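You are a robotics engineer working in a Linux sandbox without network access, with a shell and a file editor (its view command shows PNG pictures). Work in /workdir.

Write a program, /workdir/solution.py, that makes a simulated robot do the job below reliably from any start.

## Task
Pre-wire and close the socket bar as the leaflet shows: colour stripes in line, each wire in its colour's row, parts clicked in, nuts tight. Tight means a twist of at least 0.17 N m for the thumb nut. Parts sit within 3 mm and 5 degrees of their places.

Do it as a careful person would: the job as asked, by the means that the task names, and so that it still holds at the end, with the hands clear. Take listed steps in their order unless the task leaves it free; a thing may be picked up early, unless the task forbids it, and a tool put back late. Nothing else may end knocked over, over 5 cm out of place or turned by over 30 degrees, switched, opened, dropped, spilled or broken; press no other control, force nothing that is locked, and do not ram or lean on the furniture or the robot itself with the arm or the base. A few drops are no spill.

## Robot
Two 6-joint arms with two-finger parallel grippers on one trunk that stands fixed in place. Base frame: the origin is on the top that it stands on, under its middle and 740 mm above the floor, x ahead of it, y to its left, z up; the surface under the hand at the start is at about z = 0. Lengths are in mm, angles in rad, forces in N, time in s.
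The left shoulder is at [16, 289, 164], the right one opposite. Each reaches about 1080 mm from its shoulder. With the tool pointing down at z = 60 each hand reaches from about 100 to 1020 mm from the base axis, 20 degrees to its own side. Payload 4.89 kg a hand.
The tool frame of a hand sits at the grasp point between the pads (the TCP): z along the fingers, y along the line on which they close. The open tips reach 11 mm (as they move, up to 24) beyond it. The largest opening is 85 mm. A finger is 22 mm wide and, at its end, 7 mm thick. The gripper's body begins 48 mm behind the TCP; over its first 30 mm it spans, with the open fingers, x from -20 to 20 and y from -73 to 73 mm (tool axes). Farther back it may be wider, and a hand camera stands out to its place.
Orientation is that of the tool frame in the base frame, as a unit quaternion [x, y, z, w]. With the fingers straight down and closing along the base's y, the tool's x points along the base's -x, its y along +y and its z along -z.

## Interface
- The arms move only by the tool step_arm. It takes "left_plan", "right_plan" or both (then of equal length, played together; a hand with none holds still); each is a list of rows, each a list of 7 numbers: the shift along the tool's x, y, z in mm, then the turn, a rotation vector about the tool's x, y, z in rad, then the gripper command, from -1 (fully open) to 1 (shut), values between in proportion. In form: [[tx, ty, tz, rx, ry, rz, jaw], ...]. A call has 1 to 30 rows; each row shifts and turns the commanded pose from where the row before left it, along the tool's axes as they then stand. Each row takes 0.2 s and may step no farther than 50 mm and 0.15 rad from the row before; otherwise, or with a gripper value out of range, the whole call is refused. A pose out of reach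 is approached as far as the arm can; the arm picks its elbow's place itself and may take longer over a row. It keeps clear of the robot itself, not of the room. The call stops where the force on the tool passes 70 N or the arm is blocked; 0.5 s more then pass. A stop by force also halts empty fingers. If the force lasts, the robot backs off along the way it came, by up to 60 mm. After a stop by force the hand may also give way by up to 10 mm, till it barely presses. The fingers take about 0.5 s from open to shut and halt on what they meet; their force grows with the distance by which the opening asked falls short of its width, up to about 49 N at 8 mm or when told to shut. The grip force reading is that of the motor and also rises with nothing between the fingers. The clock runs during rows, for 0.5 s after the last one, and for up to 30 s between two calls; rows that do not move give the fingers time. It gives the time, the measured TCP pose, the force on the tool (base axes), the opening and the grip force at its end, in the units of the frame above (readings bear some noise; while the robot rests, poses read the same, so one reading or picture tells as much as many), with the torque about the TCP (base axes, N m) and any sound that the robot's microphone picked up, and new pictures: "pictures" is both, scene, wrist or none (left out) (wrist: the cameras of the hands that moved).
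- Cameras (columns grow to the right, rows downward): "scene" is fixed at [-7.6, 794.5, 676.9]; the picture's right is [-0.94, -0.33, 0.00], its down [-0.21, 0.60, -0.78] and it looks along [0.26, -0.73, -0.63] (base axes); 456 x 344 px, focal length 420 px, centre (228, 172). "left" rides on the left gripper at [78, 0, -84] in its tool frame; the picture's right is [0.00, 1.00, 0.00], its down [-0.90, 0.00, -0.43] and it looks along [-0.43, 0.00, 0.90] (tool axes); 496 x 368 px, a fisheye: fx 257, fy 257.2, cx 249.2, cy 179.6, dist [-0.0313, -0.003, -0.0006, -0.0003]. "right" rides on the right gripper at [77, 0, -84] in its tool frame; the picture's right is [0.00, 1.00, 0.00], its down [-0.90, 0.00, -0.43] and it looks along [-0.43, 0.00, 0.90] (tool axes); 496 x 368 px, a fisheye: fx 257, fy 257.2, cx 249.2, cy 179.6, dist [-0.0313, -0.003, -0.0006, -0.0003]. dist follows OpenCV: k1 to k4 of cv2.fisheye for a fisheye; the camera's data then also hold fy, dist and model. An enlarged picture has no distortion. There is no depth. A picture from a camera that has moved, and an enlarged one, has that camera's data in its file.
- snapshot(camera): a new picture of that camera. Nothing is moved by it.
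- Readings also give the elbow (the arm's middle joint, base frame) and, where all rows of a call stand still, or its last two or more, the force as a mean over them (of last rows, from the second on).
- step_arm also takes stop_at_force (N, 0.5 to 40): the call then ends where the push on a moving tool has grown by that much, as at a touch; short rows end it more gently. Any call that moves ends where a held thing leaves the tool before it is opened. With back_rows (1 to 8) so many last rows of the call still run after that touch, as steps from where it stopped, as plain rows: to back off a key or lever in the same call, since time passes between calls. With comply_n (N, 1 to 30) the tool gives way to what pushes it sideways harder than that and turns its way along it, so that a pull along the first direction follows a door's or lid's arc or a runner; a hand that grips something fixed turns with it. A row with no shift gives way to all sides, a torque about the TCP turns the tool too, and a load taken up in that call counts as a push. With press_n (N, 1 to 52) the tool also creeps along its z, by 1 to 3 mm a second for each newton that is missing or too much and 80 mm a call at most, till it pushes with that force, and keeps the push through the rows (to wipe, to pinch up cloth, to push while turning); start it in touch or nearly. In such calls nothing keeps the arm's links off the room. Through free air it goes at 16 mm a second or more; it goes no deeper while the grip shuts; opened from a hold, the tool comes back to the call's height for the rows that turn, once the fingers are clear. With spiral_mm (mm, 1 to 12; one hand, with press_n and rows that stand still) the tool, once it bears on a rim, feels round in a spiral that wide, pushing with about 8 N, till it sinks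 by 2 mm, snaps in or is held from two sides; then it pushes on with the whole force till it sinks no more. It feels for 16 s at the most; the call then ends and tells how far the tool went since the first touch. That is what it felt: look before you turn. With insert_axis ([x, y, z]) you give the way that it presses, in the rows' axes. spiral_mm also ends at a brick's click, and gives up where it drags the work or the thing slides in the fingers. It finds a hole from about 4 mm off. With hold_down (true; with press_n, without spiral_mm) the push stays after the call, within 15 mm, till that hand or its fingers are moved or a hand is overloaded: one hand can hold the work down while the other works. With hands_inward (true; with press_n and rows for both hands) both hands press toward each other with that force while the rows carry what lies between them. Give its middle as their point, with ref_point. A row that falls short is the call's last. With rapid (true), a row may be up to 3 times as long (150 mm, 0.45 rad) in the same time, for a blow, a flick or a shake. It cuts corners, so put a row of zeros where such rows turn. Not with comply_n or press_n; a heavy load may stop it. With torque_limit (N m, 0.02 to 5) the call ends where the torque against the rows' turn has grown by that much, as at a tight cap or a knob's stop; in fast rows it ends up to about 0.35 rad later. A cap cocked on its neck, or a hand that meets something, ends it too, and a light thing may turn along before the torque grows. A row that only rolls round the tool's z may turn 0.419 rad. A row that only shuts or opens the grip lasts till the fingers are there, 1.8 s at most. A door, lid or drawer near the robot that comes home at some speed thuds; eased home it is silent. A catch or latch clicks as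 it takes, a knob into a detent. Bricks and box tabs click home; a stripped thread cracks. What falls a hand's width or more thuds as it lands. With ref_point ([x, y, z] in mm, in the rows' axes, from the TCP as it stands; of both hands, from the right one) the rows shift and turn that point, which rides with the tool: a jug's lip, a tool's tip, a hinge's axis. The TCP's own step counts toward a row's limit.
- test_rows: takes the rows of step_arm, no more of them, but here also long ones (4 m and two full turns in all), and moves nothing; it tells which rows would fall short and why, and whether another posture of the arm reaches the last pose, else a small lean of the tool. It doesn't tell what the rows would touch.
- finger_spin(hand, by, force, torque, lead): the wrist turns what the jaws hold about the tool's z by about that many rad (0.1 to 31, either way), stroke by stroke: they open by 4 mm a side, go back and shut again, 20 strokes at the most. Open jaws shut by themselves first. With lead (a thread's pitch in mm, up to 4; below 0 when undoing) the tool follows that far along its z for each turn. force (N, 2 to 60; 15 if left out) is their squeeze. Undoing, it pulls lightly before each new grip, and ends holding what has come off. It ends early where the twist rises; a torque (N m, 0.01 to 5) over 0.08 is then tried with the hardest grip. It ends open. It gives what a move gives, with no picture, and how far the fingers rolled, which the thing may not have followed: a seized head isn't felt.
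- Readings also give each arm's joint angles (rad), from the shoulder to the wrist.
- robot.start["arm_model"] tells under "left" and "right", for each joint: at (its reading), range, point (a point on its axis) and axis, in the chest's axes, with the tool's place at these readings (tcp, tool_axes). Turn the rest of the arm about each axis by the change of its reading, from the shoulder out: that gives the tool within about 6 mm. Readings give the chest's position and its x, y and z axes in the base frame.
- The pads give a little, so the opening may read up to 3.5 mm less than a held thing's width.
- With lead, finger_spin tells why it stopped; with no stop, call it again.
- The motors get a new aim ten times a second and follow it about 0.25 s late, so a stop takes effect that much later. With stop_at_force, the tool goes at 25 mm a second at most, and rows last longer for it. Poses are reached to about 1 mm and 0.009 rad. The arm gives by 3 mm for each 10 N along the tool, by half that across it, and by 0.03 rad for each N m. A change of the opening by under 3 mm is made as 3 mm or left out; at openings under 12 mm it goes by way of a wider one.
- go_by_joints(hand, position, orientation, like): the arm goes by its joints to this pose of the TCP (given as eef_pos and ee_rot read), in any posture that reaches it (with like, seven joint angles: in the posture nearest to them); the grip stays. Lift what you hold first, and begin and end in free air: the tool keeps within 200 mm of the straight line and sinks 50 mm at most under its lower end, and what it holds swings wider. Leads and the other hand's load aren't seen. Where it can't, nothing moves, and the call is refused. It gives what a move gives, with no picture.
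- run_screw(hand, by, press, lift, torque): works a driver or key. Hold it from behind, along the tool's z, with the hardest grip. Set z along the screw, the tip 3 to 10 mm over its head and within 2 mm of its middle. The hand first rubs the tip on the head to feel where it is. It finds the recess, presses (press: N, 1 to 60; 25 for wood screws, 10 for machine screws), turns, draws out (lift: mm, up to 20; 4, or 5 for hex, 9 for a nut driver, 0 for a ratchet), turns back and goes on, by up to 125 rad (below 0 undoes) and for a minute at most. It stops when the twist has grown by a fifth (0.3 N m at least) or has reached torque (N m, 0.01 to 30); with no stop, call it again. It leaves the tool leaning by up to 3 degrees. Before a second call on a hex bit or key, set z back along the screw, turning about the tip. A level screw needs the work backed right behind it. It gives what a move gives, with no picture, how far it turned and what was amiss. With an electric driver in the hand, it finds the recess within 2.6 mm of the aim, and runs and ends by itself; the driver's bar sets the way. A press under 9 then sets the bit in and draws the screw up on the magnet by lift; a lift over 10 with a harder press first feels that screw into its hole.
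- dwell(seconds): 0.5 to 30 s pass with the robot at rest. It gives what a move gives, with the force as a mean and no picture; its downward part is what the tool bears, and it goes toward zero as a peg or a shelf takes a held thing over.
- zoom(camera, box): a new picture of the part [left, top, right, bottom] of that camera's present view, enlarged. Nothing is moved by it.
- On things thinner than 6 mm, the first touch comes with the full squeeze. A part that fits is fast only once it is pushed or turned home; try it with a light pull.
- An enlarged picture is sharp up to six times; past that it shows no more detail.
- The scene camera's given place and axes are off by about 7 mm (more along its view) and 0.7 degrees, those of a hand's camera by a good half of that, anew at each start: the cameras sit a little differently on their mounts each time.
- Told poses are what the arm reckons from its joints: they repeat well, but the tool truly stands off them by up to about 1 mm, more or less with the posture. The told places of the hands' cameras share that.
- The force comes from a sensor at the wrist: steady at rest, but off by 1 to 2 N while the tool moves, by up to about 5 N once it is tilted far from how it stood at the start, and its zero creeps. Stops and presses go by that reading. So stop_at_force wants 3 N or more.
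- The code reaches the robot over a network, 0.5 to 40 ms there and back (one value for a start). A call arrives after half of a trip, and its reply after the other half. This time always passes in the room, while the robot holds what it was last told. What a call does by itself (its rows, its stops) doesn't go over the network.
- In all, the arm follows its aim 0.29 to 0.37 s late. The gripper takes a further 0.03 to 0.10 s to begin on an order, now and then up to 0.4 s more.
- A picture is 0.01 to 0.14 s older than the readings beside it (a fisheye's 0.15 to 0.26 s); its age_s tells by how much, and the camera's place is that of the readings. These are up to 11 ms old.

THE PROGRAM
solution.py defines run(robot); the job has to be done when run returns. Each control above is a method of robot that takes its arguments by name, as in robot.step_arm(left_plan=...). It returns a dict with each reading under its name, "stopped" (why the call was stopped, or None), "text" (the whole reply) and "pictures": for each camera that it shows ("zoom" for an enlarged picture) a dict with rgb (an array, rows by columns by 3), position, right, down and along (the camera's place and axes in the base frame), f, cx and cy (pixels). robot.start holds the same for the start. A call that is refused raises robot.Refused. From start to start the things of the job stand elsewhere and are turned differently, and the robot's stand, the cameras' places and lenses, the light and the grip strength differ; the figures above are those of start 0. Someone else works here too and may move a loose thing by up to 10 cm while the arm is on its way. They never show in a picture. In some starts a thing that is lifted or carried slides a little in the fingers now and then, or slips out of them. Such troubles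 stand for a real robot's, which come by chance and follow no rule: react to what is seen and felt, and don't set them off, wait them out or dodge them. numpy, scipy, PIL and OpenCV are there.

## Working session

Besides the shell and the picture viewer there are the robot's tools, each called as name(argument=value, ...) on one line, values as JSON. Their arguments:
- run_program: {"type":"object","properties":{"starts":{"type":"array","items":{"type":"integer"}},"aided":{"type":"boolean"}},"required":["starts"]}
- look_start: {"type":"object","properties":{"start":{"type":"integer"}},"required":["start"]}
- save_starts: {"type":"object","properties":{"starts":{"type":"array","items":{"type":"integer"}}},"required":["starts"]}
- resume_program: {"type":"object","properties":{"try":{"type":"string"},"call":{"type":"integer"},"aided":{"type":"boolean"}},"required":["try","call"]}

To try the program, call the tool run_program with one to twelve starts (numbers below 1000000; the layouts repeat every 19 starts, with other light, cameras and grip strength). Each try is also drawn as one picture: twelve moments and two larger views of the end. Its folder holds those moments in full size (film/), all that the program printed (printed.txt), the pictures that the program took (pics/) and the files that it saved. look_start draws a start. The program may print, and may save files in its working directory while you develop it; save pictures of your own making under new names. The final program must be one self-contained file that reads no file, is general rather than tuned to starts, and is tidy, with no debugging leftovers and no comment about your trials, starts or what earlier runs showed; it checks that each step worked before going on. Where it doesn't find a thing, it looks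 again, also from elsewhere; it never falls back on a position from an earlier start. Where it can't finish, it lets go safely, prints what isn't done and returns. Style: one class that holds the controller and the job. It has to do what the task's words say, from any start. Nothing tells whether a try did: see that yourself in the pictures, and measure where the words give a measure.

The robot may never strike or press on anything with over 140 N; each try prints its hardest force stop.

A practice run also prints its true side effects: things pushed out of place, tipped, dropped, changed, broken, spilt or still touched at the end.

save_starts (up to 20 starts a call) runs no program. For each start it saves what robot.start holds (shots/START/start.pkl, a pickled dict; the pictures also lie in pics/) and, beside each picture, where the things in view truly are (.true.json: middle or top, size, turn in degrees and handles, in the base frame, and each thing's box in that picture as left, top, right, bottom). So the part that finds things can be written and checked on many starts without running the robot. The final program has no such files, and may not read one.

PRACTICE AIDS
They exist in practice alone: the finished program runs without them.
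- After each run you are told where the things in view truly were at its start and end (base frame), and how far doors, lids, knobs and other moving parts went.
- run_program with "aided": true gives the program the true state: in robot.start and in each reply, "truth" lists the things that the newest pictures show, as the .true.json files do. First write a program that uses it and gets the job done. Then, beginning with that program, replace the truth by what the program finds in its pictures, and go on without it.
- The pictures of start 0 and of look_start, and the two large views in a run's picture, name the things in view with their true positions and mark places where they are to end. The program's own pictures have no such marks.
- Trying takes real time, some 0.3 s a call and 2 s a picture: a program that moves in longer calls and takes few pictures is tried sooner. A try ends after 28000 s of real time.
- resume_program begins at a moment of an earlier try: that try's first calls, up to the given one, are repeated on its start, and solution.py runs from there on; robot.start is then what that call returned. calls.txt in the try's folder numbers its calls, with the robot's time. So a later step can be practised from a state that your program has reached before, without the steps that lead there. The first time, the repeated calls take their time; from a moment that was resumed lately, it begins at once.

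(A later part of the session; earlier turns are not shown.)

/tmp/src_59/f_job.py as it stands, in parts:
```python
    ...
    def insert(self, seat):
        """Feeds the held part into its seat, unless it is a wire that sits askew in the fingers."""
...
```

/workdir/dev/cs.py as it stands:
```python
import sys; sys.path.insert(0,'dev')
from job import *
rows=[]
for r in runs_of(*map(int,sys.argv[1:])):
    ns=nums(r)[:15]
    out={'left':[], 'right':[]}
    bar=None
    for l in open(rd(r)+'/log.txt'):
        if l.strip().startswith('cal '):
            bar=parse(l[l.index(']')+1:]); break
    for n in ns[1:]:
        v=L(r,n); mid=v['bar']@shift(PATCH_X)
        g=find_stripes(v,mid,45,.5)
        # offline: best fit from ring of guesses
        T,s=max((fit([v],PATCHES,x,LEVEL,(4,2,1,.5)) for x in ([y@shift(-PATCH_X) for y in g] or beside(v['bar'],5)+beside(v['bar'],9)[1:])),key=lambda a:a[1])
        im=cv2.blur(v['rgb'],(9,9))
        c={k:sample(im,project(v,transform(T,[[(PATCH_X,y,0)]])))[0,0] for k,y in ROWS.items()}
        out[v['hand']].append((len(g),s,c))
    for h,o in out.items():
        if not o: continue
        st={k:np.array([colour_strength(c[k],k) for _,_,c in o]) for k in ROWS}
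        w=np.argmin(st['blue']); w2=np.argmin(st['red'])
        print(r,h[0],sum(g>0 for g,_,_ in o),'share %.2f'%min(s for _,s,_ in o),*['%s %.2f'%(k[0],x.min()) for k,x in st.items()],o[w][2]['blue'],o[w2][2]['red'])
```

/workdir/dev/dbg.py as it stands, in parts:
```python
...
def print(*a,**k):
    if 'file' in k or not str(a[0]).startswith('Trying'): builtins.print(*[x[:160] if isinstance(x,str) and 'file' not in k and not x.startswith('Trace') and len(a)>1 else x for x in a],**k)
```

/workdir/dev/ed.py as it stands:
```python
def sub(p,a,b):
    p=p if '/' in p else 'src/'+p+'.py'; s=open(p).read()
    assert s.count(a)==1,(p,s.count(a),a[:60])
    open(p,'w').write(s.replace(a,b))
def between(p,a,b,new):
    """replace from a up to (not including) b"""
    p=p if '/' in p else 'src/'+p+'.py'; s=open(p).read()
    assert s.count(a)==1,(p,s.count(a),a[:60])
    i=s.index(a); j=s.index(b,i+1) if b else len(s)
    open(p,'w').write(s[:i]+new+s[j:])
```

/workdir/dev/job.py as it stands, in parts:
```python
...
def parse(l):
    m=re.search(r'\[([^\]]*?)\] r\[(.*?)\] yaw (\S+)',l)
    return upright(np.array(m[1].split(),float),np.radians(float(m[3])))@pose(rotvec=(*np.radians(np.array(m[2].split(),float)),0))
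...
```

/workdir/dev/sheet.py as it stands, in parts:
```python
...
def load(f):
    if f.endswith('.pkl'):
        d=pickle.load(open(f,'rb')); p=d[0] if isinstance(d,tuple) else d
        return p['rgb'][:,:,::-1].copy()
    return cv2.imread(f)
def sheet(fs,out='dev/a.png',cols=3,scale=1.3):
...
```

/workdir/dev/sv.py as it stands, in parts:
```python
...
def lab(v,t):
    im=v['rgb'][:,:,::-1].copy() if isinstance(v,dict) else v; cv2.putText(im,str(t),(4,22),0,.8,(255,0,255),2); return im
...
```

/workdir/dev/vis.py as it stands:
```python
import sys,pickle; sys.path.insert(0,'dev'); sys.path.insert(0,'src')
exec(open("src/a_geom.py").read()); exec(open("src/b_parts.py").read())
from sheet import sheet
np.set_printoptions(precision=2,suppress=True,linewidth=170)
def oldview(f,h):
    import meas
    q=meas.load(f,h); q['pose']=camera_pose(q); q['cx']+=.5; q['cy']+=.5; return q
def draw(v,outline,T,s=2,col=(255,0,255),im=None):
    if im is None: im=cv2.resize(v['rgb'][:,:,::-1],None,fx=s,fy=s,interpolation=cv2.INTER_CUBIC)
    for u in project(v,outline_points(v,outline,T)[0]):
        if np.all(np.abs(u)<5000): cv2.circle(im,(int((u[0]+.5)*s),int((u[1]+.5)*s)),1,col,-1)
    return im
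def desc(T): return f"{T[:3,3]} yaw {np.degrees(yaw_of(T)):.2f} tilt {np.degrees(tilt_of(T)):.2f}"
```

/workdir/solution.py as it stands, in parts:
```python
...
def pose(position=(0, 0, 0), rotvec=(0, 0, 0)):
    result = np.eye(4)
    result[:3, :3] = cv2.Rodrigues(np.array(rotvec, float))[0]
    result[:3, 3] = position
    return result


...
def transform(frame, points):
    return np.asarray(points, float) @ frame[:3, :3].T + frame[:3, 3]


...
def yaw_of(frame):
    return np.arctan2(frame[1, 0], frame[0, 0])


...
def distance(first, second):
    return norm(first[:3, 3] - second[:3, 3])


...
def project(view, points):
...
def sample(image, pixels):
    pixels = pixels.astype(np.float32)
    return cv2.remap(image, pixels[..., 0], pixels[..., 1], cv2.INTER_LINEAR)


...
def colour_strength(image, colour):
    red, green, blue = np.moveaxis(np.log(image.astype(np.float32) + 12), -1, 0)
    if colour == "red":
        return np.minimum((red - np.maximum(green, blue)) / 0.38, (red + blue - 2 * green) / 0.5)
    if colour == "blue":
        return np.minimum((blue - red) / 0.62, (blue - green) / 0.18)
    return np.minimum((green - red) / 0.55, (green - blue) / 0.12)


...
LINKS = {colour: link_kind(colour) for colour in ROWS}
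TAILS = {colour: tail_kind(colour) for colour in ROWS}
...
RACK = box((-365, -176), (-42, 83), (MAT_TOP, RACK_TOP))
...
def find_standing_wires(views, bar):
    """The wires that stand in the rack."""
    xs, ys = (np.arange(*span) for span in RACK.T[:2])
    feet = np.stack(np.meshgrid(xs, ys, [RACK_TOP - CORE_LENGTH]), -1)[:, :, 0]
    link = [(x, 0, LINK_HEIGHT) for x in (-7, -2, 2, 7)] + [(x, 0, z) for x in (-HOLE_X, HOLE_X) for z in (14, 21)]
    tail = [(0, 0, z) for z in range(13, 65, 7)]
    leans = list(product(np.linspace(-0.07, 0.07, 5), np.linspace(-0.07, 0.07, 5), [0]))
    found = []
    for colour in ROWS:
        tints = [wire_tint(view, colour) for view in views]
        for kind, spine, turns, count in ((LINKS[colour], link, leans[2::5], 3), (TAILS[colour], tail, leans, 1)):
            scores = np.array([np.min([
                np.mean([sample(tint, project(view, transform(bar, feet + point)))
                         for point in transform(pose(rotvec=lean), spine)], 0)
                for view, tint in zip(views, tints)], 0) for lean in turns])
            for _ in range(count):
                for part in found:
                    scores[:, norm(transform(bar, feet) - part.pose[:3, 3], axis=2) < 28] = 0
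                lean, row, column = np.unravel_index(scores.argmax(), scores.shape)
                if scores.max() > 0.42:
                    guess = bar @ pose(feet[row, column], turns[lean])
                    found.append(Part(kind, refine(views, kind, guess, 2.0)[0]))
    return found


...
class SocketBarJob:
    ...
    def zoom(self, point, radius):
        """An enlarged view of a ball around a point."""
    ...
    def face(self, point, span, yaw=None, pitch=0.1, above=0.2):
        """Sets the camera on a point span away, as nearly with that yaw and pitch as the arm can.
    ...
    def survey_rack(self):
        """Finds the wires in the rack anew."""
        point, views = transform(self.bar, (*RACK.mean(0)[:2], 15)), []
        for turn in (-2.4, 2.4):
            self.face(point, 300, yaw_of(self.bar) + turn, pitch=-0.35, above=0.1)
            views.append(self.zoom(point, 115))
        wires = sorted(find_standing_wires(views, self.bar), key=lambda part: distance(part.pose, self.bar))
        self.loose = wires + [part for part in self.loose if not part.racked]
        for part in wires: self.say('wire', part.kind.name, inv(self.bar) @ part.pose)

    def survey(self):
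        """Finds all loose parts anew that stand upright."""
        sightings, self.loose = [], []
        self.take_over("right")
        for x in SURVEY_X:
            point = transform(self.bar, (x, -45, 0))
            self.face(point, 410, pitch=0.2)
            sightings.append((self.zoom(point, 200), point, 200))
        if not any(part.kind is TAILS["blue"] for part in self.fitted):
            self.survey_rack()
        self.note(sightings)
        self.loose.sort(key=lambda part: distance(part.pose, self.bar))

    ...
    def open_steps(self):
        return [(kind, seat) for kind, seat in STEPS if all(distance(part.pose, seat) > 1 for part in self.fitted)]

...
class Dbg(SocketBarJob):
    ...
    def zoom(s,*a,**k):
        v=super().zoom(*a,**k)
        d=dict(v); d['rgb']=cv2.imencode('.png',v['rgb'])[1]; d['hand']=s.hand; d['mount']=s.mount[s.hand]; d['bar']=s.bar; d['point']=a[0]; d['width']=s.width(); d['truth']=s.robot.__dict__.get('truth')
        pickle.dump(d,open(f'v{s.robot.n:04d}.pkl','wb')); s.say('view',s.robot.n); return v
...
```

```bash
cd /workdir && PYTHONPATH=dev python3 - <<'EOP'
from ed import *
sub('b_parts','''        for kind, spine, turns, count in ((LINKS[colour], link, leans[2::5], 3), (TAILS[colour], tail, leans, 1)):
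            scores = np.array([np.min([
                np.mean([sample(tint, project(view, transform(bar, feet + point)))
                         for point in transform(pose(rotvec=lean), spine)], 0)
''','''        for kind, spine, turns, count, least in ((LINKS[colour], link, leans[2::5], 3, 0.42),
                                                 (TAILS[colour], tail, leans, 1, 0.2)):
            scores = np.array([np.min([
                np.median([sample(tint, project(view, transform(bar, feet + point)))
                           for point in transform(pose(rotvec=lean), spine)], 0)
''')
sub('b_parts','if scores.max() > 0.42:','if scores.max() > least:')
sub('a_geom','''        return np.minimum((blue - red) / 0.62, (blue - green) / 0.18)''','''        overexposed = np.clip(image[..., 2] / np.float32(8) - 30.5, 0, 1)
        return np.minimum((blue - red) / 0.62, (blue - green) / 0.18 + overexposed)''')
sub('d_look','''        """Finds the wires in the rack anew."""
        point, views = transform(self.bar, (*RACK.mean(0)[:2], 15)), []
        for turn in (-2.4, 2.4):
            self.face(point, 300, yaw_of(self.bar) + turn, pitch=-0.35, above=0.1)
            views.append(self.zoom(point, 115))
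        wires = sorted(find_standing_wires(views, self.bar), key=lambda part: distance(part.pose, self.bar))
''','''        """Finds the wires in the rack anew, from further sides if any are lacking."""
        point, wires = transform(self.bar, (*RACK.mean(0)[:2], 15)), []
        for angle, span in ((2.4, 300), (1.3, 270)):
            if len(wires) < sum(kind.is_wire for kind, _ in self.open_steps()):
                views = []
                for turn in (-angle, angle):
                    self.face(point, span, yaw_of(self.bar) + turn, pitch=-0.35, above=0.1)
                    views.append(self.zoom(point, 115))
                wires = max(wires, find_standing_wires(views, self.bar), key=len)
        wires.sort(key=lambda part: distance(part.pose, self.bar))
''')
sub('d_look','''        if not any(part.kind is TAILS["blue"] for part in self.fitted):
            self.survey_rack()
''','''        self.survey_rack()
''')
EOP
./mk full && python3 -c "import ast;ast.parse(open('solution.py').read())" && python3 dev/cs.py 62 | grep 287; ls shots | head -50; ls shots/100 shots/100/pics
```

```text
built
62.287 l 7 share 1.00 g 1.01 r 1.67 b 1.69 [ 78 172 245] [225 101 112]
62.287 r 7 share 1.00 g 1.13 r 1.34 b 1.46 [ 90 233 254] [254 130 148]
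0
1
10
100
101
102
103
104
105
106
107
108
109
11
110
111
112
113
114
115
116
117
118
119
12
13
14
15
16
17
18
2
3
4
5
6
7
8
9
shots/100:
pics
start.pkl

shots/100/pics:
000_left.json
000_left.png
000_left.true.json
000_right.json
000_right.png
000_right.true.json
000_scene.json
000_scene.png
000_scene.true.json
```

save_starts(starts=[286,287,1000,1001,1002,1003,1004,1005,1006,1007,1008,1009,1010,1011,1012,1013,1014,1015,1016,1017])

```text
shots/286: start.pkl, pics/000_scene.true.json, pics/000_right.true.json, pics/000_left.true.json
shots/287: start.pkl, pics/000_scene.true.json, pics/000_right.true.json, pics/000_left.true.json
shots/1000: start.pkl, pics/000_scene.true.json, pics/000_right.true.json, pics/000_left.true.json
shots/1001: start.pkl, pics/000_scene.true.json, pics/000_right.true.json, pics/000_left.true.json
shots/1002: start.pkl, pics/000_scene.true.json, pics/000_right.true.json, pics/000_left.true.json
shots/1003: start.pkl, pics/000_scene.true.json, pics/000_right.true.json, pics/000_left.true.json
shots/1004: start.pkl, pics/000_scene.true.json, pics/000_right.true.json, pics/000_left.true.json
shots/1005: start.pkl, pics/000_scene.true.json, pics/000_right.true.json, pics/000_left.true.json
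shots/1006: start.pkl, pics/000_scene.true.json, pics/000_right.true.json, pics/000_left.true.json
shots/1007: start.pkl, pics/000_scene.true.json, pics/000_right.true.json, pics/000_left.true.json
shots/1008: start.pkl, pics/000_scene.true.json, pics/000_right.true.json, pics/000_left.true.json
shots/1009: start.pkl, pics/000_scene.true.json, pics/000_right.true.json, pics/000_left.true.json
shots/1010: start.pkl, pics/000_scene.true.json, pics/000_right.true.json, pics/000_left.true.json
shots/1011: start.pkl, pics/000_scene.true.json, pics/000_right.true.json, pics/000_left.true.json
shots/1012: start.pkl, pics/000_scene.true.json, pics/000_right.true.json, pics/000_left.true.json
shots/1013: start.pkl, pics/000_scene.true.json, pics/000_right.true.json, pics/000_left.true.json
shots/1014: start.pkl, pics/000_scene.true.json, pics/000_right.true.json, pics/000_left.true.json
shots/1015: start.pkl, pics/000_scene.true.json, pics/000_right.true.json, pics/000_left.true.json
shots/1016: start.pkl, pics/000_scene.true.json, pics/000_right.true.json, pics/000_left.true.json
shots/1017: start.pkl, pics/000_scene.true.json, pics/000_right.true.json, pics/000_left.true.json
```

save_starts(starts=[1018,1019,1020,1021,1022,1023,1024,1025,1026,1027,1028,1029,1030,1031,1032,1033,1034,1035,1036,1037])

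```text
shots/1018: start.pkl, pics/000_scene.true.json, pics/000_right.true.json, pics/000_left.true.json
shots/1019: start.pkl, pics/000_scene.true.json, pics/000_right.true.json, pics/000_left.true.json
shots/1020: start.pkl, pics/000_scene.true.json, pics/000_right.true.json, pics/000_left.true.json
shots/1021: start.pkl, pics/000_scene.true.json, pics/000_right.true.json, pics/000_left.true.json
shots/1022: start.pkl, pics/000_scene.true.json, pics/000_right.true.json, pics/000_left.true.json
shots/1023: start.pkl, pics/000_scene.true.json, pics/000_right.true.json, pics/000_left.true.json
shots/1024: start.pkl, pics/000_scene.true.json, pics/000_right.true.json, pics/000_left.true.json
shots/1025: start.pkl, pics/000_scene.true.json, pics/000_right.true.json, pics/000_left.true.json
shots/1026: start.pkl, pics/000_scene.true.json, pics/000_right.true.json, pics/000_left.true.json
shots/1027: start.pkl, pics/000_scene.true.json, pics/000_right.true.json, pics/000_left.true.json
shots/1028: start.pkl, pics/000_scene.true.json, pics/000_right.true.json, pics/000_left.true.json
shots/1029: start.pkl, pics/000_scene.true.json, pics/000_right.true.json, pics/000_left.true.json
shots/1030: start.pkl, pics/000_scene.true.json, pics/000_right.true.json, pics/000_left.true.json
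shots/1031: start.pkl, pics/000_scene.true.json, pics/000_right.true.json, pics/000_left.true.json
shots/1032: start.pkl, pics/000_scene.true.json, pics/000_right.true.json, pics/000_left.true.json
shots/1033: start.pkl, pics/000_scene.true.json, pics/000_right.true.json, pics/000_left.true.json
shots/1034: start.pkl, pics/000_scene.true.json, pics/000_right.true.json, pics/000_left.true.json
shots/1035: start.pkl, pics/000_scene.true.json, pics/000_right.true.json, pics/000_left.true.json
shots/1036: start.pkl, pics/000_scene.true.json, pics/000_right.true.json, pics/000_left.true.json
shots/1037: start.pkl, pics/000_scene.true.json, pics/000_right.true.json, pics/000_left.true.json
```

save_starts(starts=[1038,1039,1040,1041,1042,1043,1044,1045,1046,1047,1048,1049,1050,1051,1052,1053,1054,1055,1056,1057])

```text
shots/1038: start.pkl, pics/000_scene.true.json, pics/000_right.true.json, pics/000_left.true.json
shots/1039: start.pkl, pics/000_scene.true.json, pics/000_right.true.json, pics/000_left.true.json
shots/1040: start.pkl, pics/000_scene.true.json, pics/000_right.true.json, pics/000_left.true.json
shots/1041: start.pkl, pics/000_scene.true.json, pics/000_right.true.json, pics/000_left.true.json
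shots/1042: start.pkl, pics/000_scene.true.json, pics/000_right.true.json, pics/000_left.true.json
shots/1043: start.pkl, pics/000_scene.true.json, pics/000_right.true.json, pics/000_left.true.json
shots/1044: start.pkl, pics/000_scene.true.json, pics/000_right.true.json, pics/000_left.true.json
shots/1045: start.pkl, pics/000_scene.true.json, pics/000_right.true.json, pics/000_left.true.json
shots/1046: start.pkl, pics/000_scene.true.json, pics/000_right.true.json, pics/000_left.true.json
shots/1047: start.pkl, pics/000_scene.true.json, pics/000_right.true.json, pics/000_left.true.json
shots/1048: start.pkl, pics/000_scene.true.json, pics/000_right.true.json, pics/000_left.true.json
shots/1049: start.pkl, pics/000_scene.true.json, pics/000_right.true.json, pics/000_left.true.json
shots/1050: start.pkl, pics/000_scene.true.json, pics/000_right.true.json, pics/000_left.true.json
shots/1051: start.pkl, pics/000_scene.true.json, pics/000_right.true.json, pics/000_left.true.json
shots/1052: start.pkl, pics/000_scene.true.json, pics/000_right.true.json, pics/000_left.true.json
shots/1053: start.pkl, pics/000_scene.true.json, pics/000_right.true.json, pics/000_left.true.json
shots/1054: start.pkl, pics/000_scene.true.json, pics/000_right.true.json, pics/000_left.true.json
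shots/1055: start.pkl, pics/000_scene.true.json, pics/000_right.true.json, pics/000_left.true.json
shots/1056: start.pkl, pics/000_scene.true.json, pics/000_right.true.json, pics/000_left.true.json
shots/1057: start.pkl, pics/000_scene.true.json, pics/000_right.true.json, pics/000_left.true.json
```

save_starts(starts=[1058,1059,1060,1061,1062,1063,1064,1065,1066,1067,1068,1069,1070,1071,1072,1073,1074,1075,1076,1077])

```text
shots/1058: start.pkl, pics/000_scene.true.json, pics/000_right.true.json, pics/000_left.true.json
shots/1059: start.pkl, pics/000_scene.true.json, pics/000_right.true.json, pics/000_left.true.json
shots/1060: start.pkl, pics/000_scene.true.json, pics/000_right.true.json, pics/000_left.true.json
shots/1061: start.pkl, pics/000_scene.true.json, pics/000_right.true.json, pics/000_left.true.json
shots/1062: start.pkl, pics/000_scene.true.json, pics/000_right.true.json, pics/000_left.true.json
shots/1063: start.pkl, pics/000_scene.true.json, pics/000_right.true.json, pics/000_left.true.json
shots/1064: start.pkl, pics/000_scene.true.json, pics/000_right.true.json, pics/000_left.true.json
shots/1065: start.pkl, pics/000_scene.true.json, pics/000_right.true.json, pics/000_left.true.json
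shots/1066: start.pkl, pics/000_scene.true.json, pics/000_right.true.json, pics/000_left.true.json
shots/1067: start.pkl, pics/000_scene.true.json, pics/000_right.true.json, pics/000_left.true.json
shots/1068: start.pkl, pics/000_scene.true.json, pics/000_right.true.json, pics/000_left.true.json
shots/1069: start.pkl, pics/000_scene.true.json, pics/000_right.true.json, pics/000_left.true.json
shots/1070: start.pkl, pics/000_scene.true.json, pics/000_right.true.json, pics/000_left.true.json
shots/1071: start.pkl, pics/000_scene.true.json, pics/000_right.true.json, pics/000_left.true.json
shots/1072: start.pkl, pics/000_scene.true.json, pics/000_right.true.json, pics/000_left.true.json
shots/1073: start.pkl, pics/000_scene.true.json, pics/000_right.true.json, pics/000_left.true.json
shots/1074: start.pkl, pics/000_scene.true.json, pics/000_right.true.json, pics/000_left.true.json
shots/1075: start.pkl, pics/000_scene.true.json, pics/000_right.true.json, pics/000_left.true.json
shots/1076: start.pkl, pics/000_scene.true.json, pics/000_right.true.json, pics/000_left.true.json
shots/1077: start.pkl, pics/000_scene.true.json, pics/000_right.true.json, pics/000_left.true.json
```

save_starts(starts=[1078,1079,1080,1081,1082,1083,1084,1085,1086,1087,1088,1089,1090,1091,1092,1093,1094,1095,1096,1097])

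```text
shots/1078: start.pkl, pics/000_scene.true.json, pics/000_right.true.json, pics/000_left.true.json
shots/1079: start.pkl, pics/000_scene.true.json, pics/000_right.true.json, pics/000_left.true.json
shots/1080: start.pkl, pics/000_scene.true.json, pics/000_right.true.json, pics/000_left.true.json
shots/1081: start.pkl, pics/000_scene.true.json, pics/000_right.true.json, pics/000_left.true.json
shots/1082: start.pkl, pics/000_scene.true.json, pics/000_right.true.json, pics/000_left.true.json
shots/1083: start.pkl, pics/000_scene.true.json, pics/000_right.true.json, pics/000_left.true.json
shots/1084: start.pkl, pics/000_scene.true.json, pics/000_right.true.json, pics/000_left.true.json
shots/1085: start.pkl, pics/000_scene.true.json, pics/000_right.true.json, pics/000_left.true.json
shots/1086: start.pkl, pics/000_scene.true.json, pics/000_right.true.json, pics/000_left.true.json
shots/1087: start.pkl, pics/000_scene.true.json, pics/000_right.true.json, pics/000_left.true.json
shots/1088: start.pkl, pics/000_scene.true.json, pics/000_right.true.json, pics/000_left.true.json
shots/1089: start.pkl, pics/000_scene.true.json, pics/000_right.true.json, pics/000_left.true.json
shots/1090: start.pkl, pics/000_scene.true.json, pics/000_right.true.json, pics/000_left.true.json
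shots/1091: start.pkl, pics/000_scene.true.json, pics/000_right.true.json, pics/000_left.true.json
shots/1092: start.pkl, pics/000_scene.true.json, pics/000_right.true.json, pics/000_left.true.json
shots/1093: start.pkl, pics/000_scene.true.json, pics/000_right.true.json, pics/000_left.true.json
shots/1094: start.pkl, pics/000_scene.true.json, pics/000_right.true.json, pics/000_left.true.json
shots/1095: start.pkl, pics/000_scene.true.json, pics/000_right.true.json, pics/000_left.true.json
shots/1096: start.pkl, pics/000_scene.true.json, pics/000_right.true.json, pics/000_left.true.json
shots/1097: start.pkl, pics/000_scene.true.json, pics/000_right.true.json, pics/000_left.true.json
```

save_starts(starts=[1098,1099,1100,1101,1102,1103,1104,1105,1106,1107,1108,1109,1110,1111,1112,1113,1114,1115,1116,1117])

```text
shots/1098: start.pkl, pics/000_scene.true.json, pics/000_right.true.json, pics/000_left.true.json
shots/1099: start.pkl, pics/000_scene.true.json, pics/000_right.true.json, pics/000_left.true.json
shots/1100: start.pkl, pics/000_scene.true.json, pics/000_right.true.json, pics/000_left.true.json
shots/1101: start.pkl, pics/000_scene.true.json, pics/000_right.true.json, pics/000_left.true.json
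shots/1102: start.pkl, pics/000_scene.true.json, pics/000_right.true.json, pics/000_left.true.json
shots/1103: start.pkl, pics/000_scene.true.json, pics/000_right.true.json, pics/000_left.true.json
shots/1104: start.pkl, pics/000_scene.true.json, pics/000_right.true.json, pics/000_left.true.json
shots/1105: start.pkl, pics/000_scene.true.json, pics/000_right.true.json, pics/000_left.true.json
shots/1106: start.pkl, pics/000_scene.true.json, pics/000_right.true.json, pics/000_left.true.json
shots/1107: start.pkl, pics/000_scene.true.json, pics/000_right.true.json, pics/000_left.true.json
shots/1108: start.pkl, pics/000_scene.true.json, pics/000_right.true.json, pics/000_left.true.json
shots/1109: start.pkl, pics/000_scene.true.json, pics/000_right.true.json, pics/000_left.true.json
shots/1110: start.pkl, pics/000_scene.true.json, pics/000_right.true.json, pics/000_left.true.json
shots/1111: start.pkl, pics/000_scene.true.json, pics/000_right.true.json, pics/000_left.true.json
shots/1112: start.pkl, pics/000_scene.true.json, pics/000_right.true.json, pics/000_left.true.json
shots/1113: start.pkl, pics/000_scene.true.json, pics/000_right.true.json, pics/000_left.true.json
shots/1114: start.pkl, pics/000_scene.true.json, pics/000_right.true.json, pics/000_left.true.json
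shots/1115: start.pkl, pics/000_scene.true.json, pics/000_right.true.json, pics/000_left.true.json
shots/1116: start.pkl, pics/000_scene.true.json, pics/000_right.true.json, pics/000_left.true.json
shots/1117: start.pkl, pics/000_scene.true.json, pics/000_right.true.json, pics/000_left.true.json
```

```bash
cd /workdir && cat > dev/light.py <<'EOF'
"""brightness, cast, grain and blur of the hand cameras at saved starts"""
import pickle,glob,cv2,numpy as np,sys
sys.path.insert(0,'dev')
from vis import sheet
R=[]
for f in glob.glob('shots/*/start.pkl'):
    n=int(f.split('/')[1]); d=pickle.load(open(f,'rb'))
    for h in('left','right'):
        im=d['pictures'][h]['rgb'].astype(np.float32); b=cv2.blur(im,(5,5)); l=np.log(b+8)
        mat=((l[...,1]-(l[...,0]+l[...,2])/2>0.08)&(l[...,0]-l[...,2]<-0.08)).astype(np.uint8); mat=cv2.erode(mat,np.ones((7,7)))>0
        if mat.sum()<300: continue
        c=np.median(im[mat],0); g=im.mean(2); grain=np.std((g-cv2.medianBlur(g,5))[mat])
        gr=lambda s:np.hypot(*np.gradient(cv2.GaussianBlur(g,(0,0),s)))
        a,bb=gr(.3),gr(2); m=bb>np.percentile(bb,98.5)
        R.append((n,h,c.mean(),np.log(c[0]/c[2]),np.log(c[1]/np.sqrt(c[0]*c[2])),grain/c.mean()*100,np.sqrt((a[m]**2).mean()/(bb[m]**2).mean()),(im.min(2)>250).mean()*100))
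print(len(R))
for i,name in enumerate(('bright','warm','green','grain','sharp','clip'),2):
    S=sorted(R,key=lambda r:r[i]); f=lambda r:'%d%s:%.2f'%(r[0],r[1][0],r[i])
    print(name,'med %.2f'%S[len(S)//2][i],'LOW',*map(f,S[:6]),'HIGH',*map(f,S[::-1][:6]),'|',*[f(r) for r in R if r[0] in(286,287)])
EOF
python3 dev/light.py
```

```text
317
bright med 87.00 LOW 8r:53.67 1038r:58.00 6r:58.67 115r:62.00 1011r:62.00 104r:64.33 HIGH 1039l:175.00 1117l:131.67 1031r:118.33 287r:117.67 1020l:117.67 1003l:116.33 | 286l:77.00 286r:69.00 287l:106.33 287r:117.67
warm med -0.34 LOW 1046l:-0.57 1056l:-0.54 1027l:-0.52 1003r:-0.49 9r:-0.49 1071l:-0.48 HIGH 1117r:-0.13 115r:-0.14 1022r:-0.15 16l:-0.17 1016r:-0.17 1039r:-0.17 | 286l:-0.31 286r:-0.27 287l:-0.24 287r:-0.29
green med 0.19 LOW 1005r:0.15 1013r:0.15 1085l:0.15 1093l:0.15 1053l:0.16 1089l:0.16 HIGH 9l:0.24 1056l:0.24 1030l:0.23 6r:0.23 1114l:0.23 1006r:0.23 | 286l:0.20 286r:0.20 287l:0.18 287r:0.18
grain med 1.43 LOW 1025l:0.65 1041l:0.70 1044l:0.74 1023l:0.75 114l:0.76 109l:0.77 HIGH 1r:5.36 1065r:4.06 1072l:3.41 11r:3.40 1027r:3.38 1038r:3.36 | 286l:0.86 286r:3.26 287l:1.34 287r:0.92
sharp med 2.10 LOW 1094r:1.62 286r:1.66 4r:1.67 1008r:1.67 18r:1.68 117r:1.69 HIGH 16l:2.71 1013l:2.69 2l:2.67 1022l:2.63 106r:2.61 1058l:2.60 | 286l:2.08 286r:1.66 287l:2.49 287r:1.79
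clip med 0.00 LOW 1096r:0.00 3l:0.00 3r:0.00 1009l:0.00 1095l:0.00 1095r:0.00 HIGH 1039l:30.54 287l:25.88 1117l:20.29 1004l:19.01 1005l:18.50 1116l:18.48 | 286l:0.00 286r:0.00 287l:25.88 287r:13.30
```

```bash
cd /workdir && cat > /tmp/a.py <<'EOF'
import sys,pickle; sys.path.insert(0,'dev')
from sv import *
ims=[]
for k in '1039l 1039r 1117l 1117r 287l 287r 1031r 1020l 1003l 1004l 1005l 1116l 1038r 1011r 1046l 1056l 1027l 1022r 1065r 1094r 1072l 115r 1008r 286r'.split():
    d=pickle.load(open(f'shots/{k[:-1]}/start.pkl','rb')); ims.append(lab(d['pictures']['left' if k[-1]=='l' else 'right'],k))
sheet(ims,cols=6,scale=0.6)
EOF
python3 /tmp/a.py
```

```text
(no output)
```

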